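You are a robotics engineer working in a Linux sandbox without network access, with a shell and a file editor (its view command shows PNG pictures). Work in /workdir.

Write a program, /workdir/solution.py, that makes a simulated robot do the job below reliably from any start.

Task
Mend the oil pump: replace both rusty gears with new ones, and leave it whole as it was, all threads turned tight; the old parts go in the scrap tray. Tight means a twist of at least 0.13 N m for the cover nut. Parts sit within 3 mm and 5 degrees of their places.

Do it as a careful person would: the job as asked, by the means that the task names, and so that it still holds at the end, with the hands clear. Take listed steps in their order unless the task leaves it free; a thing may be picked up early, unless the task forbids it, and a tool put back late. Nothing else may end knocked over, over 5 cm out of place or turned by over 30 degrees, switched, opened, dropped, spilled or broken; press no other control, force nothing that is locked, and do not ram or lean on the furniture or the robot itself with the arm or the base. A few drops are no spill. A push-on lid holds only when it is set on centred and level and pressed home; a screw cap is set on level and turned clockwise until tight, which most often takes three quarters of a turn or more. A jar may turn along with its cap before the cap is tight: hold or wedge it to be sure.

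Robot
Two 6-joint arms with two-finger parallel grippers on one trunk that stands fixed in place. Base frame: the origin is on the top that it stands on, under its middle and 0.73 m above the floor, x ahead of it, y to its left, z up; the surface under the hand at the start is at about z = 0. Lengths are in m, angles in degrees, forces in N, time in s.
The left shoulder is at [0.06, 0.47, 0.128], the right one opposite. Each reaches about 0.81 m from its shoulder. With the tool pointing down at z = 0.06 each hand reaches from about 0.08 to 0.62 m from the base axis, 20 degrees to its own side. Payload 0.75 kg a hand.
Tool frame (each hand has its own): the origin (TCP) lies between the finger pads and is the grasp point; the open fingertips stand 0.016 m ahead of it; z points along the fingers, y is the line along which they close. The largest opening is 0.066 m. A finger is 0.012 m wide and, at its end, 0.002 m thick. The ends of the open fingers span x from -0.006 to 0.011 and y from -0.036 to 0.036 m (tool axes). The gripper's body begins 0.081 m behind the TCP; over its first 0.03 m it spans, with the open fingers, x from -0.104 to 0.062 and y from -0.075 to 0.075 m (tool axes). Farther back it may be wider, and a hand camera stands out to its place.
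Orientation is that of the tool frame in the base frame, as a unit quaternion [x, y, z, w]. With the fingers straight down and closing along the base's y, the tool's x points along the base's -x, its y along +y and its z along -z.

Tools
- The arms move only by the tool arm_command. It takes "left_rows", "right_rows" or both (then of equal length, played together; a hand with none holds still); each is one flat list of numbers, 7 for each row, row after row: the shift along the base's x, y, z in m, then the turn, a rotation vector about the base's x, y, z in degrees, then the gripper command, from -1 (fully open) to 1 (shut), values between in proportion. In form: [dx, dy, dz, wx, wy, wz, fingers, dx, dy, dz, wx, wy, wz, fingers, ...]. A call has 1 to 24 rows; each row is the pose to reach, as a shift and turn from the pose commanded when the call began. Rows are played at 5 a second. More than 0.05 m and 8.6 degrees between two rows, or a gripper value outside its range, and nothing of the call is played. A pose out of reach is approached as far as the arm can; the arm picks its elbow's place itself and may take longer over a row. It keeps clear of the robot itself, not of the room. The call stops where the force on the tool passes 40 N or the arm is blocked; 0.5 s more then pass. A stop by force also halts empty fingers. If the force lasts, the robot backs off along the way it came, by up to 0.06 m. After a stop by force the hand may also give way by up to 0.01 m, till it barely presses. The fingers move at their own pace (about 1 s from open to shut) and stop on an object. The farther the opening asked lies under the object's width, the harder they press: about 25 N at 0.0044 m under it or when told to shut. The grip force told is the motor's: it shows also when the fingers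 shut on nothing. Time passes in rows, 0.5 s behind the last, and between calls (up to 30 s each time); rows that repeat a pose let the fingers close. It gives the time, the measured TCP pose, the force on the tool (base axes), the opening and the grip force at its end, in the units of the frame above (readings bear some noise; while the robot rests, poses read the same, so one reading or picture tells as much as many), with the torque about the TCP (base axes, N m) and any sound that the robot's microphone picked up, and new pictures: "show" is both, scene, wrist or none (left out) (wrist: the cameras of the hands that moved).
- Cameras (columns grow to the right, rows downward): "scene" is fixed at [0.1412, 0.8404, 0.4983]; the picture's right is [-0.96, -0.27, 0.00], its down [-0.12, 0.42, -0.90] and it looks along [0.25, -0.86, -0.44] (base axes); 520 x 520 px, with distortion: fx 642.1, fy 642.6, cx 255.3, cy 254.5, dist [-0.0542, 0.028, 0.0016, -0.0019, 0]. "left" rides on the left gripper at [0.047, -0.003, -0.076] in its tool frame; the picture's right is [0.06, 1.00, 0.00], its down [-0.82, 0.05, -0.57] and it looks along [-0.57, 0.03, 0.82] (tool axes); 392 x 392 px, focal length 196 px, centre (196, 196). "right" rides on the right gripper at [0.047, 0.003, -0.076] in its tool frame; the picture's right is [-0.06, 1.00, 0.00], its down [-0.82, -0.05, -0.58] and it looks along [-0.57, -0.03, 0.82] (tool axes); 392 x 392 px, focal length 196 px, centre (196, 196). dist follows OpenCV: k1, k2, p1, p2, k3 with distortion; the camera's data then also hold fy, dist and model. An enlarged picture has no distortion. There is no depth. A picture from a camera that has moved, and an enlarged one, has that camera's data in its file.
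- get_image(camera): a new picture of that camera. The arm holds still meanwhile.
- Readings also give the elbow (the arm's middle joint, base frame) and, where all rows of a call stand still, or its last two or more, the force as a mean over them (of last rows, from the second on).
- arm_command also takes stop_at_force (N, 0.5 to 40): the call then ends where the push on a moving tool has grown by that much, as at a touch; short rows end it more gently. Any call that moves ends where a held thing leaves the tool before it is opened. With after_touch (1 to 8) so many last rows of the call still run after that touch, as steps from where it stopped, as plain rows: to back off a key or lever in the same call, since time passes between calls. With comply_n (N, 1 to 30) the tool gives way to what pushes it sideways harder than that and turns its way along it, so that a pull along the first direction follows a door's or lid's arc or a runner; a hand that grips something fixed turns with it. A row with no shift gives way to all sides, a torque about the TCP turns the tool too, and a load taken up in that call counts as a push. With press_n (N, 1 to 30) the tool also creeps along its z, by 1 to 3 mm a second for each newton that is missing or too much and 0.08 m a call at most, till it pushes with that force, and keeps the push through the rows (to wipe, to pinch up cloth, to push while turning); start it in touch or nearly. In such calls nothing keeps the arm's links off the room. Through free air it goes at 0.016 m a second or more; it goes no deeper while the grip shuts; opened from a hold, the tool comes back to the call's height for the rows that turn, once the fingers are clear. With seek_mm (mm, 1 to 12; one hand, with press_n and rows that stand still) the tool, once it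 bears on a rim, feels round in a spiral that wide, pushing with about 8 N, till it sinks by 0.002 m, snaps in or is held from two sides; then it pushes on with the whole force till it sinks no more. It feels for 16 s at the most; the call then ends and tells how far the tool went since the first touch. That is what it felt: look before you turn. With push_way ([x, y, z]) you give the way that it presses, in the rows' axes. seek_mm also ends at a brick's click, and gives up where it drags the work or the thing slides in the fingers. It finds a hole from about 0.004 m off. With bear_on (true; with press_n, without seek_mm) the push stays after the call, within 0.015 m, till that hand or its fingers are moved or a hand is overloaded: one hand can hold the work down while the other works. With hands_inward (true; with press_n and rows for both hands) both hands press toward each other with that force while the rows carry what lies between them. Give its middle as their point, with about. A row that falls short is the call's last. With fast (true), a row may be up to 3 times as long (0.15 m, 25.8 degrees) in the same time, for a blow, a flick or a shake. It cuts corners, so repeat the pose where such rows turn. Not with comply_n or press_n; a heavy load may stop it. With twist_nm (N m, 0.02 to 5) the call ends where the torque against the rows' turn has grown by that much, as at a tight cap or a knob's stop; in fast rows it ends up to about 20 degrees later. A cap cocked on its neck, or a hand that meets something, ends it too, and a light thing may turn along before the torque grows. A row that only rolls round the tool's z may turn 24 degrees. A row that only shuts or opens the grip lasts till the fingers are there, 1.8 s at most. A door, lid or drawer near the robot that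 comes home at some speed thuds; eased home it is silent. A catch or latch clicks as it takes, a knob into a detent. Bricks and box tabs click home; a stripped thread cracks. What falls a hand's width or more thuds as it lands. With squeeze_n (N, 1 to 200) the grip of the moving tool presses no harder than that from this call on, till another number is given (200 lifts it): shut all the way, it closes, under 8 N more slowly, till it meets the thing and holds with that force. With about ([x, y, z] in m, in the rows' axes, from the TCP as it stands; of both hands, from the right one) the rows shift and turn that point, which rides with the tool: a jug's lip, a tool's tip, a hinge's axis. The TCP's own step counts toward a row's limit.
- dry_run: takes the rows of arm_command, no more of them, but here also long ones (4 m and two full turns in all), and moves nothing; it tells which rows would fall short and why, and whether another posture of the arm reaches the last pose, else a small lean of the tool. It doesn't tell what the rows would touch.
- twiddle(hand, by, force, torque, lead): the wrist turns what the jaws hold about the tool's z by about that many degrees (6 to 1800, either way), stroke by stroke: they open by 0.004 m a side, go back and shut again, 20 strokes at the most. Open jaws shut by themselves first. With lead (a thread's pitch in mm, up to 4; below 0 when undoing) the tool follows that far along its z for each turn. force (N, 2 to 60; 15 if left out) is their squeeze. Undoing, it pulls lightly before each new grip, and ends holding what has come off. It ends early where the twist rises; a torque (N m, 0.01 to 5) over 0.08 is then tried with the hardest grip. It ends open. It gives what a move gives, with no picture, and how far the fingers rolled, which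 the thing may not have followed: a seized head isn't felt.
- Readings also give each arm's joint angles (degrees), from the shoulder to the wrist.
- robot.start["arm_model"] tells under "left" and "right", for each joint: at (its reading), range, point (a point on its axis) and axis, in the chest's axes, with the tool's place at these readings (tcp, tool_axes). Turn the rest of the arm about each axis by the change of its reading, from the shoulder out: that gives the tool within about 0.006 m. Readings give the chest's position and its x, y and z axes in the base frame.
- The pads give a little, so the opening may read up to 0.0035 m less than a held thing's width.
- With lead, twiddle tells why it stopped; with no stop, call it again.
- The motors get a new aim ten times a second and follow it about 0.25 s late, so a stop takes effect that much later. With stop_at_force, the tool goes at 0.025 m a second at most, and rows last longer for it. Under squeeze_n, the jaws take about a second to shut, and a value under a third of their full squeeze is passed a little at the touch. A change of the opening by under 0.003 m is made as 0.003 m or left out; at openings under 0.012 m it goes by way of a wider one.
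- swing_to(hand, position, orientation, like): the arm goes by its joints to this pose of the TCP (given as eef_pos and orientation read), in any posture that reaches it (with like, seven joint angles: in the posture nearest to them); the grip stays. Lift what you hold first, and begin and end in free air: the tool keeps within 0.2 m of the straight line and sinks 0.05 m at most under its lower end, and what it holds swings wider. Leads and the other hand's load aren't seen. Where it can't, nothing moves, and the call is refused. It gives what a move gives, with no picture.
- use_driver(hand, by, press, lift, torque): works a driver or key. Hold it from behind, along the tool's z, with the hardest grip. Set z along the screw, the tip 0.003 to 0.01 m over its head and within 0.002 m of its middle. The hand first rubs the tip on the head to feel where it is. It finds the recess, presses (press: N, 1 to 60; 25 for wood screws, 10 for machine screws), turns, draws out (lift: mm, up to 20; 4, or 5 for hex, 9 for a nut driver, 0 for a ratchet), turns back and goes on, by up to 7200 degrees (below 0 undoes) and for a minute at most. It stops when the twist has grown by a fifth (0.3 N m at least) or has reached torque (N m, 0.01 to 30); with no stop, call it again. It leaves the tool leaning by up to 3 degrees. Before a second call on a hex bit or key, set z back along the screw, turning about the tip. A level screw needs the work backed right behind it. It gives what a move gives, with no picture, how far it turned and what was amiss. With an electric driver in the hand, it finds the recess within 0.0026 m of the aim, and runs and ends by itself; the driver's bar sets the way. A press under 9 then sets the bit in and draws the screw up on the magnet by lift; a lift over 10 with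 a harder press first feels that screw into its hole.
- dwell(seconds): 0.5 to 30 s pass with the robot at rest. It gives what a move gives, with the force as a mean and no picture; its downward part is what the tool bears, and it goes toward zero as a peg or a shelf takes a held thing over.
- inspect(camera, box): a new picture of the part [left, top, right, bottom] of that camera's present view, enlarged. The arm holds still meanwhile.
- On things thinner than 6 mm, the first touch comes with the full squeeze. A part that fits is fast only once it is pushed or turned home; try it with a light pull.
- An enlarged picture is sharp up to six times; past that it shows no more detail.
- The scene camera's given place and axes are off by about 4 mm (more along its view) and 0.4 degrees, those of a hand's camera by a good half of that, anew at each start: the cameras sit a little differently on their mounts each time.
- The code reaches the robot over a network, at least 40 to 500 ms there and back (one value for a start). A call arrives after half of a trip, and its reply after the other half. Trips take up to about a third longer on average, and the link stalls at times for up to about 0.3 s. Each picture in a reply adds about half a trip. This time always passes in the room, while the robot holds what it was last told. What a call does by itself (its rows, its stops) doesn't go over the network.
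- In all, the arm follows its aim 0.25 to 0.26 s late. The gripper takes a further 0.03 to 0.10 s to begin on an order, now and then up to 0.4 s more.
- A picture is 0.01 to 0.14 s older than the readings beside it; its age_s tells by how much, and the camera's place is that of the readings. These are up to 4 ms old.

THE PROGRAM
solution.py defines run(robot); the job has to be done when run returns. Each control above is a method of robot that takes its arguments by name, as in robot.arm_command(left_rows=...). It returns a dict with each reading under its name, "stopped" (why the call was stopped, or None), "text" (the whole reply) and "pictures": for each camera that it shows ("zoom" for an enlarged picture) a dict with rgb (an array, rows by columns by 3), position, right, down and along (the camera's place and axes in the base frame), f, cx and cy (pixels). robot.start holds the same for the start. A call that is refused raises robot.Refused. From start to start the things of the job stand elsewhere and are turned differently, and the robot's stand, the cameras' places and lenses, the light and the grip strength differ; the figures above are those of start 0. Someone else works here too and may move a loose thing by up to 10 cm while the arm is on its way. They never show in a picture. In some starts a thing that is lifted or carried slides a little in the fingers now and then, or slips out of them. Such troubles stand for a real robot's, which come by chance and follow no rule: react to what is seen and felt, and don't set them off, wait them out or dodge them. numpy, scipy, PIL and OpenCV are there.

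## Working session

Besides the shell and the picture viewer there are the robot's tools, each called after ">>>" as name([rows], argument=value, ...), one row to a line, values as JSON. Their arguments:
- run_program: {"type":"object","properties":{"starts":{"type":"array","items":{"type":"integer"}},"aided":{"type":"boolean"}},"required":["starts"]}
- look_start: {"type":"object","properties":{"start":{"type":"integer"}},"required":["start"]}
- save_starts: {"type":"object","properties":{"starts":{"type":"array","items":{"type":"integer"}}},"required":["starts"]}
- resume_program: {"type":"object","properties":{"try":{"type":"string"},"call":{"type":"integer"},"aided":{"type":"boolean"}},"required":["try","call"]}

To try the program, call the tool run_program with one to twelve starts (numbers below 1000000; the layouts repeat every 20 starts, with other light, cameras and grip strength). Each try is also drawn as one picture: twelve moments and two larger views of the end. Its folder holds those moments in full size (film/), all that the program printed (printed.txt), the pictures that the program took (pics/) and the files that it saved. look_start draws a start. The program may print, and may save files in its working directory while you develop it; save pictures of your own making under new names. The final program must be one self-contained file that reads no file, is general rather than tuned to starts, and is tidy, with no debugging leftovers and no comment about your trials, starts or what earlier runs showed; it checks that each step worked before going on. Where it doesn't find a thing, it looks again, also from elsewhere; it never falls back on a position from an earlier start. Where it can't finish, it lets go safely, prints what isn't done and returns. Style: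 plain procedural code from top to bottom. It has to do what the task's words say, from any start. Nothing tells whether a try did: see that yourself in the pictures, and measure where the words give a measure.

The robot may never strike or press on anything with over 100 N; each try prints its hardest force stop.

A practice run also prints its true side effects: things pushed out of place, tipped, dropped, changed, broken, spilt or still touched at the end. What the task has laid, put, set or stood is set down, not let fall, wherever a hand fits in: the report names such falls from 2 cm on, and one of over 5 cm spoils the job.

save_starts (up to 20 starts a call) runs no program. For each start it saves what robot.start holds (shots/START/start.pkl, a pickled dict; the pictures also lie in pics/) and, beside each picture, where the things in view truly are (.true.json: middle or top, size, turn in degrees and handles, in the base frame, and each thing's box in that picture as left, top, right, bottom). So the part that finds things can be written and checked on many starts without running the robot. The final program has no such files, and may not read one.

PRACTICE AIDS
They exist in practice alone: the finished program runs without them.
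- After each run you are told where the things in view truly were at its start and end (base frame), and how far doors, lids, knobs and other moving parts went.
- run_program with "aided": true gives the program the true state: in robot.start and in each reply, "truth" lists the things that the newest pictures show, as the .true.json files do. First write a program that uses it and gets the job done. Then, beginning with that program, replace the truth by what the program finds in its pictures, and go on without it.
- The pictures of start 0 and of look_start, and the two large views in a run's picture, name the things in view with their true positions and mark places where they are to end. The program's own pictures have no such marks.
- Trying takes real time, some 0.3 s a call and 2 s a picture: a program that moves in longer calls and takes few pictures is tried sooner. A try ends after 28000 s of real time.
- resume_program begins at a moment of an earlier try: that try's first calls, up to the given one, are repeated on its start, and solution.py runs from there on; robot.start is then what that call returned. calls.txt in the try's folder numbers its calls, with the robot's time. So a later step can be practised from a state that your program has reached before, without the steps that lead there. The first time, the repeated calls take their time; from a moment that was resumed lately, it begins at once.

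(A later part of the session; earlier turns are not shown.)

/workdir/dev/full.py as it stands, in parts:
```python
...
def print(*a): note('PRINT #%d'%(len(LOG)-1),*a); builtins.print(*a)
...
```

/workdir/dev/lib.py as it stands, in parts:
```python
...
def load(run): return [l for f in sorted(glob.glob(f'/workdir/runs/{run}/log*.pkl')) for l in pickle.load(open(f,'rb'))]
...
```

>>> run_program(starts=[166,168,171,143,156,160,164,169,173,165,167,158], aided=true)

```text
start 166: the program ran to its end; ended at 1472 s after 774 calls; force stops 0; side effects: none; picture: runs/028_start166/film.png
truly, at the start (base frame, m): bright gear middle [0.035, -0.332, 0.027], turned 18.0 degrees; bright gear middle [0.11, -0.205, 0.027], turned 106.0 degrees; pump cover middle [0.201, -0.109, 0.059], turned -98.0 degrees; cover nut middle [0.208, -0.06, 0.072], turned -98.0 degrees; cover nut middle [0.195, -0.157, 0.072], turned -98.0 degrees; rusty gear middle [0.203, -0.094, 0.039], turned -98.0 degrees; rusty gear middle [0.199, -0.124, 0.039], turned -80.0 degrees; w scrap top [0.257, 0.156, 0.004], turned -98.0 degrees; gear board middle [0.188, -0.359, 0.01], turned -98.0 degrees; leaflet middle [0.512, -0.049, 0.133], turned -96.0 degrees; scrap tray middle [0.257, 0.156, 0.018], turned -98.0 degrees
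truly, at the end (base frame, m): bright gear middle [0.199, -0.124, 0.039], turned -116.0 degrees; bright gear middle [0.204, -0.094, 0.039], turned 119.0 degrees; pump cover middle [0.202, -0.109, 0.059], turned -98.0 degrees; cover nut middle [0.208, -0.06, 0.072], turned -102.0 degrees; cover nut middle [0.195, -0.157, 0.072], turned -103.0 degrees; rusty gear middle [0.241, 0.127, 0.031], turned -96.0 degrees; rusty gear middle [0.273, 0.185, 0.031], turned -53.0 degrees; w scrap top [0.258, 0.156, 0.004], turned -98.0 degrees; gear board middle [0.188, -0.359, 0.01], turned -98.0 degrees; scrap tray middle [0.258, 0.156, 0.018], turned -98.0 degrees
hem
Trying again: the gear did not stay where it was set down.
Trying again: laid in a corner.
Trying again: laid in a corner.
The pump is mended.
t 1471.4 calls 775

start 168: the program ran to its end; ended at 1401 s after 756 calls; force stops 0; side effects: none; picture: runs/028_start168/film.png
truly, at the start (base frame, m): bright gear middle [0.23, -0.162, 0.027], turned 143.0 degrees; bright gear middle [0.034, -0.145, 0.027], turned 112.0 degrees; pump cover middle [0.162, -0.04, 0.059], turned -79.0 degrees; cover nut middle [0.153, 0.008, 0.072], turned -79.0 degrees; cover nut middle [0.172, -0.088, 0.072], turned -79.0 degrees; w scrap top [0.129, 0.229, 0.004], turned -79.0 degrees; leaflet middle [0.413, -0.042, 0.133], turned -92.0 degrees; gear board middle [0.231, -0.281, 0.01], turned -79.0 degrees; scrap tray middle [0.129, 0.229, 0.018], turned -79.0 degrees
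truly, at the end (base frame, m): bright gear middle [0.159, -0.025, 0.039], turned 66.0 degrees; pump cover middle [0.163, -0.04, 0.059], turned -79.0 degrees; cover nut middle [0.153, 0.008, 0.072], turned -99.0 degrees; cover nut middle [0.172, -0.088, 0.072], turned -83.0 degrees; rusty gear middle [0.149, 0.206, 0.031], turned -79.0 degrees; rusty gear middle [0.135, 0.261, 0.031], turned -33.0 degrees; w scrap top [0.129, 0.229, 0.004], turned -79.0 degrees; gear board middle [0.231, -0.281, 0.01], turned -79.0 degrees; scrap tray middle [0.129, 0.229, 0.018], turned -79.0 degrees
hem
Trying again: laid in a corner.
Trying again: laid in a corner.
The pump is mended.
t 1401.1 calls 757

start 171: the simulator could not run this start; take another

start 143: the program ran to its end; ended at 448 s after 262 calls; force stops 0; side effects: none; picture: runs/028_start143/film.png
truly, at the start (base frame, m): bright gear middle [0.226, -0.163, 0.027], turned -169.0 degrees; bright gear middle [0.173, -0.262, 0.027], turned -69.0 degrees; pump cover middle [0.274, -0.036, 0.059], turned -98.0 degrees; cover nut middle [0.281, 0.013, 0.072], turned -98.0 degrees; cover nut middle [0.267, -0.084, 0.072], turned -98.0 degrees; rusty gear middle [0.276, -0.02, 0.039], turned -98.0 degrees; rusty gear middle [0.272, -0.051, 0.039], turned -80.0 degrees; w scrap top [0.331, 0.229, 0.004], turned -98.0 degrees; leaflet middle [0.511, -0.043, 0.133], turned -89.0 degrees; scrap tray middle [0.331, 0.229, 0.018], turned -98.0 degrees; gear board middle [0.259, -0.286, 0.01], turned -98.0 degrees
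truly, at the end (base frame, m): bright gear middle [0.226, -0.163, 0.027], turned -173.0 degrees; bright gear middle [0.173, -0.262, 0.027], turned -69.0 degrees; pump cover middle [0.189, -0.053, 0.015], turned -95.0 degrees; cover nut middle [0.17, 0.018, 0.006], turned -160.0 degrees; cover nut middle [0.168, -0.058, 0.006], turned -97.0 degrees; rusty gear middle [0.276, -0.02, 0.039], turned -98.0 degrees; rusty gear middle [0.272, -0.051, 0.039], turned -80.0 degrees; w scrap top [0.331, 0.229, 0.004], turned -98.0 degrees; gear board middle [0.259, -0.286, 0.01], turned -98.0 degrees; scrap tray middle [0.331, 0.229, 0.018], turned -98.0 degrees; leaflet middle [0.511, -0.043, 0.133], turned -89.0 degrees
drop
Trying again: the cover slipped out of the fingers.
Trying again: no hand can get at the cover.
Trying again: no hand can get at the cover.
Trying again: no hand can get at the cover.
Trying again: no hand can get at the cover.
Trying again: no hand can get at the cover.
Trying again: no hand can get at the cover.
Trying again: no hand can get at the cover.
Trying again: no hand can get at the cover.
Trying again: no hand can get at the cover.
Stopped: every try with the cover has failed. Not done: take off the cover; scrap a rusty gear; scrap a rusty gear; fit a new gear; fit a new gear; put the cover back; tighten a cover nut; tighten a cover nut.
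t 448.3 calls 263

start 156: the program ran to its end; ended at 1407 s after 736 calls; force stops 0; side effects: none; picture: runs/028_start156/film.png
truly, at the start (base frame, m): bright gear middle [0.289, -0.025, 0.027], turned 129.0 degrees; pump cover middle [0.177, -0.01, 0.059], turned -79.0 degrees; cover nut middle [0.168, 0.038, 0.072], turned -79.0 degrees; cover nut middle [0.187, -0.058, 0.072], turned -79.0 degrees; w scrap top [0.144, 0.258, 0.004], turned -79.0 degrees; leaflet middle [0.458, 0.043, 0.133], turned -74.0 degrees; gear board middle [0.246, -0.252, 0.01], turned -79.0 degrees; scrap tray middle [0.144, 0.258, 0.018], turned -79.0 degrees
truly, at the end (base frame, m): bright gear middle [0.174, 0.005, 0.039], turned 94.0 degrees; pump cover middle [0.177, -0.01, 0.059], turned -79.0 degrees; cover nut middle [0.168, 0.038, 0.072], turned -173.0 degrees; cover nut middle [0.187, -0.058, 0.072], turned -84.0 degrees; rusty gear middle [0.157, 0.258, 0.031], turned 9.0 degrees; rusty gear middle [0.103, 0.299, 0.022], turned -28.0 degrees; w scrap top [0.142, 0.269, 0.004], turned -80.0 degrees; gear board middle [0.246, -0.252, 0.01], turned -79.0 degrees; scrap tray middle [0.142, 0.269, 0.018], turned -80.0 degrees
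drop
Trying again: the cover slipped out of the fingers.
Trying again: the gear slipped out of the fingers.
Trying again: the gear did not stay where it was set down.
Trying again: the gear slipped out of the fingers.
The pump is mended.
t 1406.7 calls 737

start 160: the program ran to its end; ended at 937 s after 457 calls; force stops 2, the hardest at 40 N; side effects: none; picture: runs/028_start160/film.png
truly, at the start (base frame, m): bright gear middle [0.249, -0.365, 0.027], turned -69.0 degrees; bright gear middle [0.396, -0.014, 0.027], turned -167.0 degrees; pump cover middle [0.284, 0.031, 0.059], turned -100.0 degrees; cover nut middle [0.293, 0.079, 0.072], turned -100.0 degrees; cover nut middle [0.275, -0.017, 0.072], turned -100.0 degrees; rusty gear middle [0.287, 0.046, 0.039], turned -100.0 degrees; rusty gear middle [0.281, 0.016, 0.039], turned -82.0 degrees; w scrap top [0.353, 0.293, 0.004], turned -100.0 degrees; gear board middle [0.258, -0.218, 0.01], turned -100.0 degrees; leaflet middle [0.555, 0.039, 0.133], turned -101.0 degrees; scrap tray middle [0.353, 0.293, 0.018], turned -100.0 degrees
truly, at the end (base frame, m): bright gear middle [0.287, 0.046, 0.039], turned -99.0 degrees; bright gear middle [0.396, -0.014, 0.027], turned -167.0 degrees; pump cover middle [0.187, 0.177, 0.007], turned -100.0 degrees; cover nut middle [0.179, 0.059, 0.006], turned -160.0 degrees; cover nut middle [0.174, -0.012, 0.006], turned -100.0 degrees; rusty gear middle [0.36, 0.264, 0.031], turned -100.0 degrees; rusty gear middle [0.367, 0.323, 0.031], turned -55.0 degrees; w scrap top [0.353, 0.293, 0.004], turned -100.0 degrees; gear board middle [0.258, -0.218, 0.01], turned -100.0 degrees; leaflet middle [0.555, 0.039, 0.133], turned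 -101.0 degrees; scrap tray middle [0.353, 0.293, 0.018], turned -100.0 degrees
hem
Trying again: laid in a corner.
Trying again: the gear slipped out of the fingers.
Trying again: the fingers do not get to the gear.
Stopped: the right arm is held up. Not done: fit a new gear; put the cover back; tighten a cover nut; tighten a cover nut.
t 936.6 calls 458

start 164: the program ran to its end; ended at 1558 s after 821 calls; force stops 0; side effects: none; picture: runs/028_start164/film.png
truly, at the start (base frame, m): bright gear middle [0.113, -0.098, 0.027], turned -50.0 degrees; bright gear middle [0.297, -0.187, 0.027], turned -170.0 degrees; pump cover middle [0.271, -0.061, 0.059], turned -82.0 degrees; cover nut middle [0.264, -0.013, 0.072], turned -82.0 degrees; cover nut middle [0.278, -0.11, 0.072], turned -82.0 degrees; rusty gear middle [0.269, -0.046, 0.039], turned -82.0 degrees; rusty gear middle [0.273, -0.076, 0.039], turned -64.0 degrees; w scrap top [0.253, 0.209, 0.004], turned -82.0 degrees; gear board middle [0.326, -0.306, 0.01], turned -82.0 degrees; leaflet middle [0.572, -0.121, 0.133], turned -83.0 degrees; scrap tray middle [0.253, 0.209, 0.018], turned -82.0 degrees
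truly, at the end (base frame, m): bright gear middle [0.269, -0.046, 0.039], turned 135.0 degrees; pump cover middle [0.272, -0.061, 0.059], turned -82.0 degrees; cover nut middle [0.264, -0.013, 0.072], turned 94.0 degrees; cover nut middle [0.278, -0.11, 0.072], turned -86.0 degrees; rusty gear middle [0.271, 0.179, 0.031], turned -84.0 degrees; rusty gear middle [0.262, 0.238, 0.031], turned -34.0 degrees; w scrap top [0.253, 0.209, 0.004], turned -82.0 degrees; gear board middle [0.326, -0.306, 0.01], turned -82.0 degrees; scrap tray middle [0.253, 0.209, 0.018], turned -82.0 degrees
hem
Trying again: laid in a corner.
Trying again: laid in a corner.
Trying again: the gear is not between the fingers.
The pump is mended.
t 1557.9 calls 822

start 169: the program ran to its end; ended at 1469 s after 751 calls; force stops 0; side effects: none; picture: runs/028_start169/film.png
truly, at the start (base frame, m): bright gear middle [0.221, -0.072, 0.027], turned -10.0 degrees; bright gear middle [0.055, -0.302, 0.027], turned -167.0 degrees; pump cover middle [0.254, 0.025, 0.059], turned -104.0 degrees; cover nut middle [0.266, 0.073, 0.072], turned -104.0 degrees; cover nut middle [0.242, -0.022, 0.072], turned -104.0 degrees; rusty gear middle [0.258, 0.04, 0.039], turned -104.0 degrees; rusty gear middle [0.25, 0.011, 0.039], turned -86.0 degrees; w scrap top [0.338, 0.283, 0.004], turned -104.0 degrees; gear board middle [0.213, -0.222, 0.01], turned -104.0 degrees; scrap tray middle [0.338, 0.283, 0.018], turned -104.0 degrees; leaflet middle [0.532, -0.097, 0.133], turned -118.0 degrees
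truly, at the end (base frame, m): bright gear middle [0.257, 0.04, 0.039], turned -177.0 degrees; pump cover middle [0.254, 0.026, 0.059], turned -104.0 degrees; cover nut middle [0.266, 0.073, 0.072], turned -110.0 degrees; cover nut middle [0.242, -0.022, 0.072], turned -108.0 degrees; rusty gear middle [0.34, 0.254, 0.031], turned -59.0 degrees; rusty gear middle [0.355, 0.31, 0.031], turned -59.0 degrees; w scrap top [0.338, 0.283, 0.004], turned -104.0 degrees; scrap tray middle [0.338, 0.283, 0.018], turned -104.0 degrees; gear board middle [0.213, -0.222, 0.01], turned -104.0 degrees
hem
Trying again: laid in a corner.
Trying again: laid in a corner.
The pump is mended.
t 1469.0 calls 752

start 173: the program ran to its end; ended at 1772 s after 819 calls; force stops 0; side effects: none; picture: runs/028_start173/film.png
truly, at the start (base frame, m): bright gear middle [0.218, -0.062, 0.027], turned -122.0 degrees; bright gear middle [0.121, -0.26, 0.027], turned 32.0 degrees; pump cover middle [0.248, 0.075, 0.059], turned -94.0 degrees; cover nut middle [0.252, 0.124, 0.072], turned -94.0 degrees; cover nut middle [0.244, 0.027, 0.072], turned -94.0 degrees; rusty gear middle [0.249, 0.091, 0.039], turned -94.0 degrees; rusty gear middle [0.247, 0.06, 0.039], turned -76.0 degrees; w scrap top [0.289, 0.343, 0.004], turned -94.0 degrees; leaflet middle [0.532, -0.068, 0.133], turned -103.0 degrees; gear board middle [0.249, -0.175, 0.01], turned -94.0 degrees; scrap tray middle [0.289, 0.343, 0.018], turned -94.0 degrees
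truly, at the end (base frame, m): bright gear middle [0.249, 0.091, 0.039], turned 11.0 degrees; pump cover middle [0.248, 0.076, 0.059], turned -94.0 degrees; cover nut middle [0.252, 0.124, 0.072], turned -61.0 degrees; cover nut middle [0.244, 0.027, 0.072], turned -115.0 degrees; rusty gear middle [0.295, 0.314, 0.031], turned -49.0 degrees; rusty gear middle [0.289, 0.369, 0.031], turned -50.0 degrees; w scrap top [0.289, 0.343, 0.004], turned -94.0 degrees; scrap tray middle [0.289, 0.343, 0.018], turned -94.0 degrees; gear board middle [0.249, -0.175, 0.01], turned -94.0 degrees
hem
Trying again: the gear slipped out of the fingers.
Trying again: laid in a corner.
Trying again: laid in a corner.
Trying again: the nut is not between the fingers.
The pump is mended.
t 1771.7 calls 820

start 165: the program ran to its end; ended at 422 s after 220 calls; force stops 0; side effects: none; picture: runs/028_start165/film.png
truly, at the start (base frame, m): bright gear middle [0.268, 0.075, 0.027], turned -73.0 degrees; bright gear middle [0.179, -0.101, 0.027], turned -146.0 degrees; pump cover middle [0.298, -0.063, 0.059], turned -91.0 degrees; cover nut middle [0.299, -0.014, 0.072], turned -91.0 degrees; cover nut middle [0.298, -0.112, 0.072], turned -91.0 degrees; rusty gear middle [0.298, -0.048, 0.039], turned -91.0 degrees; rusty gear middle [0.298, -0.079, 0.039], turned -73.0 degrees; w scrap top [0.321, 0.206, 0.004], turned -91.0 degrees; gear board middle [0.316, -0.314, 0.01], turned -91.0 degrees; leaflet middle [0.543, -0.066, 0.133], turned -104.0 degrees; scrap tray middle [0.321, 0.206, 0.018], turned -91.0 degrees
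truly, at the end (base frame, m): bright gear middle [0.268, 0.075, 0.027], turned -73.0 degrees; bright gear middle [0.179, -0.101, 0.027], turned -146.0 degrees; pump cover middle [0.298, -0.063, 0.059], turned -91.0 degrees; cover nut middle [0.357, -0.035, 0.009], turned 39.0 degrees; cover nut middle [0.298, -0.112, 0.072], turned -91.0 degrees; rusty gear middle [0.298, -0.048, 0.039], turned -91.0 degrees; rusty gear middle [0.298, -0.079, 0.039], turned -73.0 degrees; w scrap top [0.321, 0.206, 0.004], turned -91.0 degrees; leaflet middle [0.543, -0.066, 0.133], turned -104.0 degrees; scrap tray middle [0.321, 0.206, 0.018], turned -91.0 degrees; gear board middle [0.316, -0.314, 0.01], turned -91.0 degrees
drop
Trying again: the nut is not between the fingers.
Trying again: no hand can get at the nut.
Trying again: no hand can get at the nut.
Trying again: no hand can get at the nut.
Trying again: no hand can get at the nut.
Trying again: no hand can get at the nut.
Trying again: no hand can get at the nut.
Trying again: no hand can get at the nut.
Trying again: the nut has to be taken another way.
Trying again: no hand can get at the nut.
Stopped: every try with the nut has failed. Not done: take off a cover nut; take off a cover nut; take off the cover; scrap a rusty gear; scrap a rusty gear; fit a new gear; fit a new gear; put the cover back; tighten a cover nut; tighten a cover nut.
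t 421.5 calls 221

start 167: the program ran to its end; ended at 892 s after 594 calls; force stops 0; side effects: none; picture: runs/028_start167/film.png
truly, at the start (base frame, m): bright gear middle [0.435, -0.172, 0.027], turned -80.0 degrees; bright gear middle [0.261, -0.362, 0.027], turned 76.0 degrees; pump cover middle [0.227, -0.002, 0.059], turned -81.0 degrees; cover nut middle [0.219, 0.046, 0.072], turned -81.0 degrees; cover nut middle [0.235, -0.051, 0.072], turned -81.0 degrees; rusty gear middle [0.23, -0.017, 0.039], turned -63.0 degrees; w scrap top [0.204, 0.267, 0.004], turned -81.0 degrees; leaflet middle [0.49, 0.153, 0.133], turned -96.0 degrees; gear board middle [0.287, -0.246, 0.01], turned -81.0 degrees; scrap tray middle [0.204, 0.267, 0.018], turned -81.0 degrees
truly, at the end (base frame, m): bright gear middle [0.224, 0.013, 0.039], turned -9.0 degrees; pump cover middle [0.227, -0.002, 0.059], turned -81.0 degrees; cover nut middle [0.219, 0.046, 0.072], turned 166.0 degrees; cover nut middle [0.235, -0.051, 0.072], turned -86.0 degrees; rusty gear middle [0.222, 0.242, 0.031], turned -81.0 degrees; rusty gear middle [0.209, 0.3, 0.031], turned -37.0 degrees; w scrap top [0.204, 0.267, 0.004], turned -81.0 degrees; gear board middle [0.287, -0.246, 0.01], turned -81.0 degrees; scrap tray middle [0.204, 0.267, 0.018], turned -81.0 degrees; leaflet middle [0.49, 0.153, 0.133], turned -96.0 degrees
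drop
Trying again: the cover slipped out of the fingers.
The pump is mended.
t 891.5 calls 595

start 158: the program ran to its end; ended at 1326 s after 793 calls; force stops 0; side effects: none; picture: runs/028_start158/film.png
truly, at the start (base frame, m): bright gear middle [0.214, -0.111, 0.027], turned 148.0 degrees; bright gear middle [0.257, -0.263, 0.027], turned 72.0 degrees; pump cover middle [0.319, -0.035, 0.059], turned -85.0 degrees; cover nut middle [0.315, 0.013, 0.072], turned -85.0 degrees; cover nut middle [0.324, -0.084, 0.072], turned -85.0 degrees; rusty gear middle [0.318, -0.02, 0.039], turned -85.0 degrees; rusty gear middle [0.321, -0.051, 0.039], turned -67.0 degrees; w scrap top [0.315, 0.235, 0.004], turned -85.0 degrees; gear board middle [0.361, -0.283, 0.01], turned -85.0 degrees; scrap tray middle [0.315, 0.235, 0.018], turned -85.0 degrees; leaflet middle [0.601, -0.048, 0.133], turned -98.0 degrees
truly, at the end (base frame, m): pump cover middle [0.32, -0.035, 0.059], turned -85.0 degrees; cover nut middle [0.315, 0.013, 0.072], turned -107.0 degrees; cover nut middle [0.324, -0.084, 0.072], turned 30.0 degrees; rusty gear middle [0.327, 0.209, 0.031], turned -85.0 degrees; rusty gear middle [0.323, 0.265, 0.031], turned -39.0 degrees; w scrap top [0.315, 0.235, 0.004], turned -85.0 degrees; gear board middle [0.361, -0.283, 0.01], turned -85.0 degrees; scrap tray middle [0.315, 0.235, 0.018], turned -85.0 degrees
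drop
Trying again: the cover slipped out of the fingers.
Trying again: the cover did not stay where it was set down.
Trying again: the gear slipped out of the fingers.
Trying again: the gear is not in its place.
Trying again: the gear slipped out of the fingers.
Trying again: the gear is not in its place.
Trying again: the gear slipped out of the fingers.
Trying again: the nut is not in its place.
The pump is mended.
t 1326.3 calls 794
```

```bash
cd /workdir; cat dev/notes.py; python3 dev/notes.py 028_start165 30 140 | cut -c1-220 | head -120
```

```text
import sys,re
run,a,b=sys.argv[1],int(sys.argv[2]),int(sys.argv[3]); skip=sys.argv[4] if len(sys.argv)>4 else 'zzzz'
for l in open(f'/workdir/runs/{run}/notes.txt'):
    m=re.search(r'(?:#|=====) ?(\d+)',l)
    if m and a<=int(m.group(1))<=b and not re.search(skip,l) and ' arm_command stopped' not in l:
        l=re.sub(r' +',' ',l.strip()); l=re.sub(r' miss \[.*?\]','',l) if ' fly ' in l else l
        print(re.sub(r' t\d+ ',' ',l,count=1)[:170])
#30 sight_pump True 0.65 moved [-1. 0.4 -0.8 -0.1 0.2 -0. ]
#30 detect scrap tray 0.28 (-270.8 19.3 -2.8 y-0.5 t0.7) cpu 2.0
#31 detect gear 0.15 (-139.0 -31.4 4.2 y17.2 t1.7) gear 0.07 (37.3 -120.1 2.1 y17.1 t1.6) gear 0.06 (-47.0 -30.8 -4.4 y18.6 t5.2) cpu 1.5
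#32 detect gear 0.19 (-137.5 -31.4 0.8 y16.8 t2.0) gear 0.06 (-47.5 -31.8 -3.2 y17.7 t4.2) cpu 1.5
#33 fly l (-310.0 -63.7 279.2) h-0 lean1 q[50, -14, 95, 3, 98, -39] calls 1
#34 sight_pump True 0.64 moved [-1.5 -0.2 -0.6 -0.1 0.2 0.1]
#34 detect scrap tray 0.65 (-270.6 18.9 -3.4 y0.3 t0.9) scrap tray 0.27 (-294.0 18.4 -2.5 y0.1 t0.7) scrap tray 0.14 (-270.9 4.0 -2.2 y179.9 t1.1) cpu 1.9
#35 detect gear 0.20 (-139.3 -32.8 0.9 y17.5 t1.5) gear 0.07 (-144.9 -34.6 -4.5 y13.9 t1.8)
#36 detect gear 0.22 (-137.8 -32.7 -1.0 y17.2 t1.7) gear 0.08 (-143.5 -34.1 -6.7 y13.8 t1.4)
#37 fly l (-440.1 -62.2 279.2) h0 lean1 q[26, -29, 107, 3, 101, -63] calls 1
#38 sight_pump True 0.59 moved [-1.9 1. 1.2 -0.2 0.4 0.1]
#38 detect scrap tray 0.57 (-271.1 17.9 -2.5 y0.2 t1.1) scrap tray 0.29 (-300.6 18.9 -4.0 y0.5 t2.7) scrap tray 0.19 (-284.7 0.2 9.0 y-0.4 t3.4) cpu 1.6
#40 first_of scrap tray(-270.6 18.9 0.0 y0.3 t0.0)
#40 first_of gear(-139.5 -29.5 0.0 y17.0 t0.0)
#40 first_of gear(39.5 -119.2 0.0 y16.1 t0.0)
===== 40 put_aside nut
#40 choose_grip cost 0.7 right slant 0
#41 fly l (-500.2 -33.2 273.3) h60 lean1 q[8, -26, 107, 4, 100, -21] calls 1
#42 fly r (-49.7 5.3 112.9) h150 lean0 q[61, 35, 61, 2, 85, 6] calls 1
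#43 sight_pump True 0.71 moved [-1.1 0.4 0.2 0.2 -0.1 -0. ]
#44 recognise nut True 0.67 (-49.3 -0.1 65.9 y-0.3 t0.1) ERR [-0.3 -0.2 -0.1] y-0 tilt 0
#46 recognise nut True 0.68 (-49.7 0.0 65.9 y0.1 t0.3) ERR [-0.7 -0.1 -0.2] y0 tilt 0
#52 settle True calls 6 miss [ 0.7 -0.9 -1.1 -0.3 0.4 -0.3]
#53 take_hold r (-52.7 1.5 86.8) h150 lean0 q[61, 35, 65, 2, 80, 6] w16.2 F[0.8, 3.2, 0.3] M[-0.21, 0.08, 0.02]
#54 stroke 16 z66.0 r (-52.8 0.5 86.8) h166 lean0 q[61, 35, 65, 2, 80, -10] w16.2 F[-1.1, -1.2, -0.1] M[0.19, -0.09, -0.04]
#55 stroke 140 z66.6 r (-46.7 -3.8 87.0) h-53 lean1 q[61, 35, 66, 2, 81, -150] w16.2 F[-8.9, -15.3, 4.7] M[0.09, -0.03, -0.07]
#57 recognise nut True 0.63 (-49.5 -0.1 66.8 y157.0 t0.5) ERR [-0.4 -0.2 -0.3] y0 tilt 0
#60 settle True calls 3 miss [-0.1 -0.8 0.2 1.3 0.7 -0.3]
#62 stroke 298 z68.0 r (-48.3 -2.6 88.0) h-54 lean1 q[61, 34, 66, 3, 81, -149] w16.2 F[-1.5, -0.4, 3.4] M[0.09, -0.11, -0.04]
#64 recognise nut True 0.67 (-49.0 -0.0 68.0 y95.9 t0.4) ERR [ 0.1 -0.2 -0. ] y-0 tilt 0
#72 settle False calls 8 miss [ 0.8 0.4 -2.5 0.3 -0.7 0. ]
#73 settle True calls 1 miss [ 0.3 -0.4 -1.8 0.6 -0.6 0. ]
#75 stroke 300 z69.3 r (-48.1 -1.6 91.3) h-54 lean1 q[61, 33, 67, 3, 79, -150] w15.8 F[-0.4, 0.9, 1.9] M[0.18, -0.13, -0.04]
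#77 recognise nut True 0.64 (-48.9 0.0 69.4 y35.9 t0.4) ERR [ 0.1 -0.1 0.3] y-0 tilt 0
#78 settle True calls 1 miss [-0.3 0.8 1. 0.5 -0.8 -0.5]
#80 stroke 300 z70.6 r (-47.4 -3.1 90.5) h-54 lean1 q[61, 33, 68, 3, 79, -150] w16.2 F[2.7, 5.8, 2.3] M[-0.31, 0.2, -0.05]
#82 recognise nut True 0.63 (-49.0 -0.0 70.6 y-24.0 t0.4) ERR [ 0.1 -0.2 0.5] y-0 tilt 0
#83 settle True calls 1 miss [-0.4 0.2 -0.2 0. -0. -0.2]
#85 stroke 300 z71.8 r (-47.7 -2.3 92.4) h-54 lean0 q[61, 33, 67, 3, 80, -150] w16.2 F[0.6, 1.9, 3.6] M[0.05, -0.25, -0.06]
#87 recognise nut True 0.63 (-48.9 -0.0 71.9 y-83.7 t0.3) ERR [ 0.1 -0.1 -0.1] y-1 tilt 0
#89 settle True calls 2 miss [ 0.1 0. -0.9 0.2 -0.3 -0.1]
#91 stroke 300 z73.1 r (-48.2 -2.1 94.0) h-54 lean0 q[61, 33, 67, 3, 80, -150] w16.2 F[0.5, 3.5, 3.7] M[0.09, -0.27, -0.04]
#93 recognise nut True 0.62 (-49.0 0.0 72.9 y-143.6 t0.4) ERR [ 0.1 -0.1 -0.1] y-1 tilt 0
#95 settle True calls 2 miss [-0.4 -0.5 -0.1 0.5 -0. -0.2]
#97 stroke 299 z74.2 r (-47.7 -2.8 94.3) h-54 lean0 q[61, 33, 67, 3, 80, -149] w16.2 F[1.4, 1.2, 5.6] M[0.15, -0.04, -0.02]
#99 recognise nut True 0.64 (-49.0 -0.0 74.3 y155.8 t0.3) ERR [ 0.1 -0.1 0.3] y-0 tilt 0
#103 settle True calls 4 miss [ 0. -0.1 -1.1 0.4 -0.5 -0.2]
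#105 stroke 300 z75.0 r (-48.7 -1.6 96.3) h-54 lean1 q[61, 33, 66, 3, 80, -149] w15.8 F[2.8, 4.5, 4.0] M[0.16, -0.01, -0.02]
#108 recognise nut True 0.6 (-48.9 -0.0 75.1 y97.4 t0.2) ERR [ 0.1 -0.2 0. ] y-1 tilt 0
#109 settle True calls 1 miss [ 1. 0.4 -0.7 0.3 -0.4 -0.1]
#111 stroke 299 z75.0 r (-50.5 1.6 95.9) h-54 lean1 q[61, 33, 66, 2, 80, -149] w18.0 F[8.0, 15.0, 4.3] M[-0.2, 0.06, 0.0]
#114 recognise nut True 0.65 (-49.0 0.1 75.2 y37.9 t0.2) ERR [-0. -0.1 0.1] y-0 tilt 0
#116 settle True calls 2 miss [ 1. -0.5 0.9 0. -0.5 -0.1]
#118 stroke 298 z75.0 r (-48.4 -2.2 94.2) h-54 lean0 q[61, 33, 67, 2, 80, -150] w16.2 F[4.6, 10.2, 5.8] M[-0.28, 0.02, -0.02]
#121 recognise nut True 0.63 (-48.9 -0.1 75.1 y-23.5 t0.2) ERR [0.1 0.8 0.1] y-0 tilt 0
#122 settle True calls 1 miss [-0.2 1. -0.2 -0.6 0.4 -0.5]
#124 stroke 300 z75.0 r (-48.1 -2.8 95.4) h-54 lean1 q[62, 33, 67, 2, 80, -149] w16.2 F[1.8, 4.3, 3.4] M[0.11, -0.12, -0.01]
#127 recognise nut True 0.63 (-49.0 -0.0 75.1 y-83.8 t0.3) ERR [ 0.1 -0.2 0.1] y-1 tilt 0
#128 settle True calls 1 miss [-0.5 0.2 -0.1 0. 0. -0.2]
#130 stroke 300 z75.0 r (-48.6 -3.1 97.5) h-54 lean0 q[61, 33, 66, 2, 81, -149] w16.2 F[3.5, 5.7, 7.3] M[-0.22, 0.13, -0.07]
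#133 recognise nut True 0.6 (-48.9 -0.0 75.2 y-144.4 t0.2) ERR [ 0.1 -0.2 0.1] y-0 tilt 0
#135 settle True calls 2 miss [ 0.6 -0.7 -0.9 -0.4 -0.2 -0.3]
#137 stroke 300 z75.0 r (-49.3 -0.3 101.2) h-54 lean1 q[61, 33, 66, 2, 80, -149] w15.8 F[0.3, 2.6, 4.3] M[0.09, -0.16, 0.02]
#140 recognise nut False 0.02 (-49.0 0.0 75.0 y155.1 t0.0) ERR [-20. -58.5 71.9] y25 tilt 90
PRINT #140 Trying again: the nut is not between the fingers.
```

View /workdir/runs/028_start165/film.png

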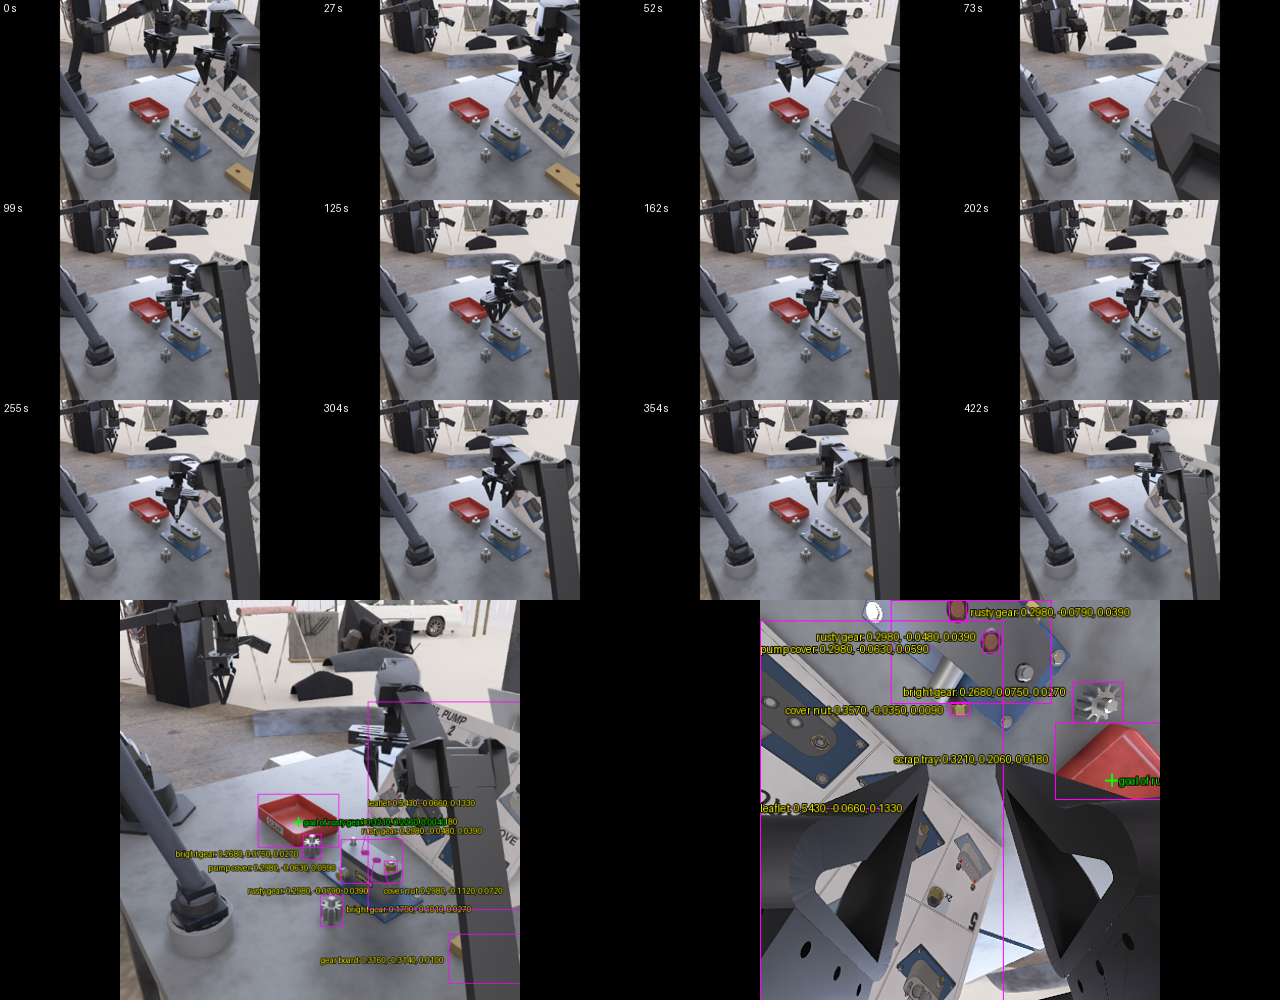

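```bash
cd /workdir && cat dev/lib.py; cat > dev/q1.py <<'P'
import sys; sys.path.insert(0,'dev')
from lib import *
L=load('028_start165')
np.set_printoptions(precision=2,suppress=True,linewidth=200)
for i in range(100,141):
    name,args,r=L[i][:3]
    if name!='arm_command': continue
    rows=np.array(args['right_rows']).reshape(-1,7)
    print(i,len(rows),'cmd dz',(rows[:,2]*1000).round(1)[[0,-3,-2,-1]] if len(rows)>2 else rows[:,2]*1000,'pos',(np.array(r['right_eef_pos'])*1000).round(1),'q',r['right_joint angles'],'F',r['right_contact_force'],'w',r['right_grip_width'])
P
python3 dev/q1.py
```

```text
import glob,pickle,sys
exec(''.join(open(f).read() for f in sorted(glob.glob('/workdir/src/*.py'))))
sys.path.insert(0,'/workdir/dev')
from mont import mont,plot
np.set_printoptions(precision=2,suppress=True,linewidth=200)
def mm(t): return (np.asarray(t)*([1000]*3+[1]*3)[:len(t)]).round(2)
def load(run): return [l for f in sorted(glob.glob(f'/workdir/runs/{run}/log*.pkl')) for l in pickle.load(open(f,'rb'))]
def things(r,name): return [t for t in r['truth'] if t['name']==name]
def reading(r,h):
    p=frame(r[h+'_eef_pos']); p[:3,:3]=Rotation.from_quat(r[h+'_orientation']).as_matrix(); return p
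def replay_views(run,expfile,n=None):
    """run the experiment offline on its log and collect the views"""
    g=dict(globals()); src=''.join(open(f).read() for f in sorted(glob.glob('/workdir/src/*.py')))+''.join(open('/workdir/dev/'+f).read() for f in ['dbg.py']+expfile)
    exec(src,g); g['RESUME']=(run,n or 10**6); views={}
    old=g['look']
    def look(arm,*a,**k):
        v=old(arm,*a,**k); v.arm=arm; v.mount=arm.mount; v.truth=g['LOG'][-1][2].get('truth'); views[len(g['LOG'])-1]=v; return v
    g['look']=look
    try: g['experiment'](g['Spy'](SimpleNamespace(start=None,Refused=KeyError)))
    except AttributeError as e: print('end',e)
    return views,g
def topdown(view,pose,z,half,res,cx=0,cy=0):
    n=int(2*half/res); xs=(np.arange(n)+.5)*res-half; X,Y=np.meshgrid(xs+cx,-xs+cy)
    return sample(view.image,project(view,apply(pose,np.dstack([X,Y,np.full_like(X,z)]))))
def draw(view,edges,pose,scale=2,col=(0,255,0),im=None):
    if im is None: im=cv2.resize(np.clip(view.image[...,::-1],0,255).astype(np.uint8),None,fx=scale,fy=scale,interpolation=cv2.INTER_CUBIC)
    for p in (project(view,apply(pose,edges[:,:3]))+.5)*scale-.5: cv2.circle(im,(int(round(p[0])),int(round(p[1]))),1,col,-1)
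    return im
def bundle(items,make,params,free=None,widths=(3,2,1.4,1,.7,.7),prior=1.0):
    """items: (view, expected pose in camera, doubt, solids); make(params)(eye)-> edges (unfiltered), mask"""
    params=dict(params); free=free or list(params); p0=dict(params); poses=[it[1] for it in items]; K=len(free)
    for width in widths:
        H=np.eye(K)/prior**2; b=np.array([(p0[k]-params[k])/prior**2 for k in free]); fs=[]
        for n,(v,exp,doubt,solids) in enumerate(items):
            def model(eye): e,m=make(params)(eye); return e[m]
            poses[n],cov,f=fit_model(v,model,exp,doubt,solids,poses[n],(width,)); fs.append(round(f,2)); pose=poses[n]; eye=inv(pose)[:3,3]
            e,m=make(params)(eye); pts=apply(pose,e[:,:3]); m=m&in_picture(v,project(v,pts))&~hidden(pts,np.zeros(3),solids); e=e[m]
            nr,pl,w=edges_nearby(v,e,pose,int(3*width+1)); f=lambda e,p:(nr*project(v,apply(p,e[:,:3]))).sum(1)
            r0=f(e,pose); ms=pl-r0[:,None]; vo=w*np.exp(-.5*(ms/width)**2); t=vo.sum(1); miss=(vo*ms).sum(1)/(t+1e-12); W=t/(t+.15)
            A=np.array([(f(make({**params,k:params[k]+.01})(eye)[0][m],pose)-r0)/.01 for k in free]).T
            st=np.array([1e-5]*3+[.01]*3); B=np.array([(f(e,pose@frame(*(np.eye(6)[j]*st).reshape(2,3)))-r0)/st[j] for j in range(6)]).T
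            Hb=inv(B.T*W@B+inv(doubt)); C=A.T*W@B
            H+=A.T*W@A-C@Hb@C.T; b+=A.T*W@miss-C@Hb@(B.T*W@miss-inv(doubt)@twist_of(inv(exp)@pose))
        d=np.linalg.solve(H,b)
        for k,x in zip(free,d): params[k]+=x
    sd=np.sqrt(np.diag(inv(H)))
    print(' '.join(f'{k}={params[k]:.2f}({s:.2f})' for k,s in zip(free,sd)),fs)
    return params,poses
def true_pose(t,P,height):
    return inv(P)@flat(t['centre'][0],t['centre'][1],t['centre'][2]-height/2,t['yaw'])
def show(items,poses,make,params,cols=3,size=520,crop=True):
    ims=[]
    for (v,_,_,solids),pose in zip(items,poses):
        def model(eye): e,m=make(params)(eye); return e[m]
        e=visible(v,model,pose,solids); px=project(v,apply(pose,e[:,:3])); c=(px.min(0)+px.max(0))/2; h=(px.max(0)-px.min(0)).max()*.6; s=size/2/h
        im=cv2.warpAffine(np.clip(v.image[...,::-1]*1.3,0,255).astype(np.uint8),np.array([[s,0,size/2-s*c[0]],[0,s,size/2-s*c[1]]]),(size,size),flags=cv2.INTER_CUBIC)
        for p in (px-c)*s+size/2: cv2.circle(im,(int(round(p[0])),int(round(p[1]))),1,(0,255,0),-1)
        ims.append(im)
    cv2.imwrite('/workdir/tmp/a.png',mont(ims,cols))
100 4 cmd dz [-3.9 -3.7 -3.7  0.2] pos [299.  -19.9  95.8] q [61.0, 33.2, 0.0, 66.5, 2.8, 80.4, 150.4] F [-4.0, -7.0, -2.7] w 0.0342
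101 3 cmd dz [-6.3 -6.3 -6.3 -0.4] pos [300.3 -19.5  95.9] q [60.8, 33.2, 0.0, 66.5, 3.0, 80.1, 150.1] F [1.6, 2.7, 0.6] w 0.0342
102 3 cmd dz [-6.3 -6.3 -6.3 -0.4] pos [299.3 -20.3  95.1] q [60.8, 33.3, 0.0, 66.7, 3.2, 80.3, 150.1] F [1.1, 0.6, 0.2] w 0.0342
103 3 cmd dz [0.4 0.4 0.4 0.4] pos [300.5 -20.4  95.6] q [60.6, 33.3, 0.0, 66.6, 3.2, 80.2, 149.9] F [0.0, 0.3, 0.5] w 0.0342
104 1 cmd dz [0.] pos [300.2 -19.9  95.5] q [60.6, 33.3, 0.0, 66.6, 3.4, 80.1, 149.9] F [1.3, 3.6, 0.9] w 0.0158
105 16 cmd dz [0.  0.  0.  0.7] pos [298.6 -18.4  96.5] q [61.0, 33.4, 0.0, 66.2, 3.0, 80.4, -149.4] F [2.8, 4.5, 4.0] w 0.0158
106 5 cmd dz [11.  15.7 15.7  7.8] pos [299.  -18.   99.9] q [61.0, 33.3, 0.0, 65.6, 2.9, 81.0, -149.8] F [3.8, 5.4, -1.5] w 0.0158
107 15 cmd dz [-3.6 -3.6 -3.6 -3.6] pos [298.7 -16.8  99.6] q [61.1, 33.4, 0.0, 65.5, 2.9, 80.8, 149.7] F [0.2, 3.1, 0.9] w 0.0338
109 4 cmd dz [-5.3 -6.7 -6.7 -4.7] pos [300.  -19.6  96. ] q [60.8, 33.4, 0.0, 66.2, 3.0, 80.5, 148.5] F [-0.1, -0.1, -0.6] w 0.0338
110 1 cmd dz [0.] pos [300.  -19.4  95.7] q [60.8, 33.4, 0.0, 66.3, 2.9, 80.3, 148.5] F [4.7, 7.5, 5.9] w 0.0158
111 14 cmd dz [0. 0. 0. 0.] pos [301.8 -16.9  96. ] q [61.0, 33.4, 0.0, 66.3, 2.3, 79.5, -149.5] F [8.0, 15.0, 4.3] w 0.018
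112 5 cmd dz [10.9 15.6 15.6  7.7] pos [301.3 -16.6  97.6] q [61.1, 33.3, 0.0, 66.1, 2.2, 79.7, -149.5] F [4.4, 6.5, -2.1] w 0.0162
113 15 cmd dz [-5.4 -5.4 -5.4 -5.4] pos [300.3 -15.2  98.3] q [61.3, 33.3, 0.0, 66.0, 2.2, 79.6, 150.1] F [3.2, 4.7, 1.0] w 0.0338
115 4 cmd dz [ -9.3 -10.1 -10.1  -2.3] pos [300.2 -21.5  94.3] q [60.8, 33.4, 0.0, 66.6, 2.8, 80.5, 148.1] F [-3.9, -8.3, -2.8] w 0.0338
116 3 cmd dz [-1.5 -1.5 -1.5 -1.5] pos [301.3 -19.3  94.5] q [60.8, 33.4, 0.0, 66.5, 2.8, 79.9, 148.0] F [1.2, 2.9, 0.8] w 0.0338
117 1 cmd dz [0.] pos [300.2 -19.7  94.6] q [60.8, 33.4, 0.0, 66.5, 2.8, 80.2, 148.0] F [-2.7, -4.3, 0.0] w 0.0162
118 14 cmd dz [0. 0. 0. 0.] pos [298.2 -18.7  94.3] q [61.3, 33.2, 0.0, 66.8, 2.3, 79.8, -149.5] F [4.6, 10.2, 5.8] w 0.0162
119 5 cmd dz [10.3 14.9 14.9  7. ] pos [298.3 -19.6  96.6] q [61.3, 33.0, 0.0, 66.7, 2.0, 80.2, -149.6] F [4.7, 10.6, 1.0] w 0.0162
120 15 cmd dz [-4.7 -4.7 -4.7 -4.7] pos [297.7 -18.5  98. ] q [61.5, 33.0, 0.0, 66.4, 2.0, 80.3, 149.6] F [-0.7, -1.2, -0.3] w 0.0342
122 3 cmd dz [-7.2 -7.2 -7.2 -1.4] pos [299.2 -20.8  95.4] q [61.2, 33.3, 0.0, 66.4, 2.0, 80.6, 149.6] F [-0.2, -0.1, -0.3] w 0.0342
123 1 cmd dz [0.] pos [299.7 -21.   95.4] q [61.2, 33.3, 0.0, 66.4, 1.9, 80.6, 149.6] F [-0.2, 0.2, 0.0] w 0.0162
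124 15 cmd dz [0. 0. 0. 0.] pos [297.2 -19.2  95.4] q [61.6, 33.3, 0.0, 66.6, 1.6, 80.3, -149.3] F [1.8, 4.3, 3.4] w 0.0162
125 5 cmd dz [10.4 15.1 15.1  7.2] pos [296.7 -19.4  97.3] q [61.7, 33.1, 0.0, 66.4, 1.4, 80.7, -149.2] F [1.2, 2.2, -2.4] w 0.0162
126 15 cmd dz [-5.1 -5.1 -5.1 -5.1] pos [295.5 -18.4  96.7] q [61.9, 33.1, 0.0, 66.6, 1.4, 80.4, 150.4] F [1.6, 2.0, 0.2] w 0.0342
128 4 cmd dz [-5.4 -5.8 -5.8 -1.9] pos [300.  -21.   95.4] q [60.8, 33.3, 0.0, 66.6, 2.7, 80.4, 149.6] F [-1.8, -2.0, -1.5] w 0.0342
129 1 cmd dz [0.] pos [300.4 -20.9  95. ] q [60.8, 33.3, 0.0, 66.6, 2.6, 80.3, 149.6] F [4.3, 7.6, 2.0] w 0.0162
130 15 cmd dz [0. 0. 0. 0.] pos [297.  -18.7  97.6] q [61.4, 33.2, 0.0, 66.2, 2.3, 80.6, -149.2] F [3.5, 5.7, 7.3] w 0.0162
131 5 cmd dz [12.5 17.1 17.1  9.2] pos [297.7 -19.7 100.6] q [61.4, 33.0, 0.0, 65.9, 2.0, 81.2, -149.1] F [2.9, 3.9, -0.2] w 0.0162
132 15 cmd dz [-4. -4. -4. -4.] pos [297.5 -19.  101.3] q [61.4, 33.0, 0.0, 65.8, 2.0, 81.2, 150.7] F [3.6, 7.0, 3.3] w 0.0342
134 4 cmd dz [-11.  -12.9 -12.9  -5.1] pos [300.8 -21.7  95.7] q [60.8, 33.3, 0.0, 66.4, 2.6, 80.7, 150.2] F [-4.0, -7.3, -2.3] w 0.0342
135 3 cmd dz [0.2 0.2 0.2 0.2] pos [301.  -20.1  96.3] q [60.9, 33.3, 0.0, 66.4, 2.4, 80.2, 150.3] F [-2.3, -3.8, -1.6] w 0.0342
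136 1 cmd dz [0.] pos [300.2 -20.4  96.3] q [60.9, 33.3, 0.0, 66.4, 2.7, 80.4, 150.2] F [0.8, 3.4, -0.5] w 0.0162
137 15 cmd dz [0. 0. 0. 0.] pos [299.8 -18.1 101.2] q [61.2, 32.7, 0.0, 66.5, 2.2, 79.8, -149.3] F [0.3, 2.6, 4.3] w 0.0158
138 5 cmd dz [15.8 20.4 20.4 12.5] pos [299.  -18.9 103.5] q [61.3, 32.6, 0.0, 66.2, 2.1, 80.6, -149.3] F [-1.4, -1.1, -1.9] w 0.0158
139 15 cmd dz [-4.8 -4.8 -4.8 -4.8] pos [298.7 -18.7 102.4] q [61.3, 32.6, 0.0, 66.4, 2.1, 80.3, 150.3] F [1.5, 2.7, -0.4] w 0.0338
```

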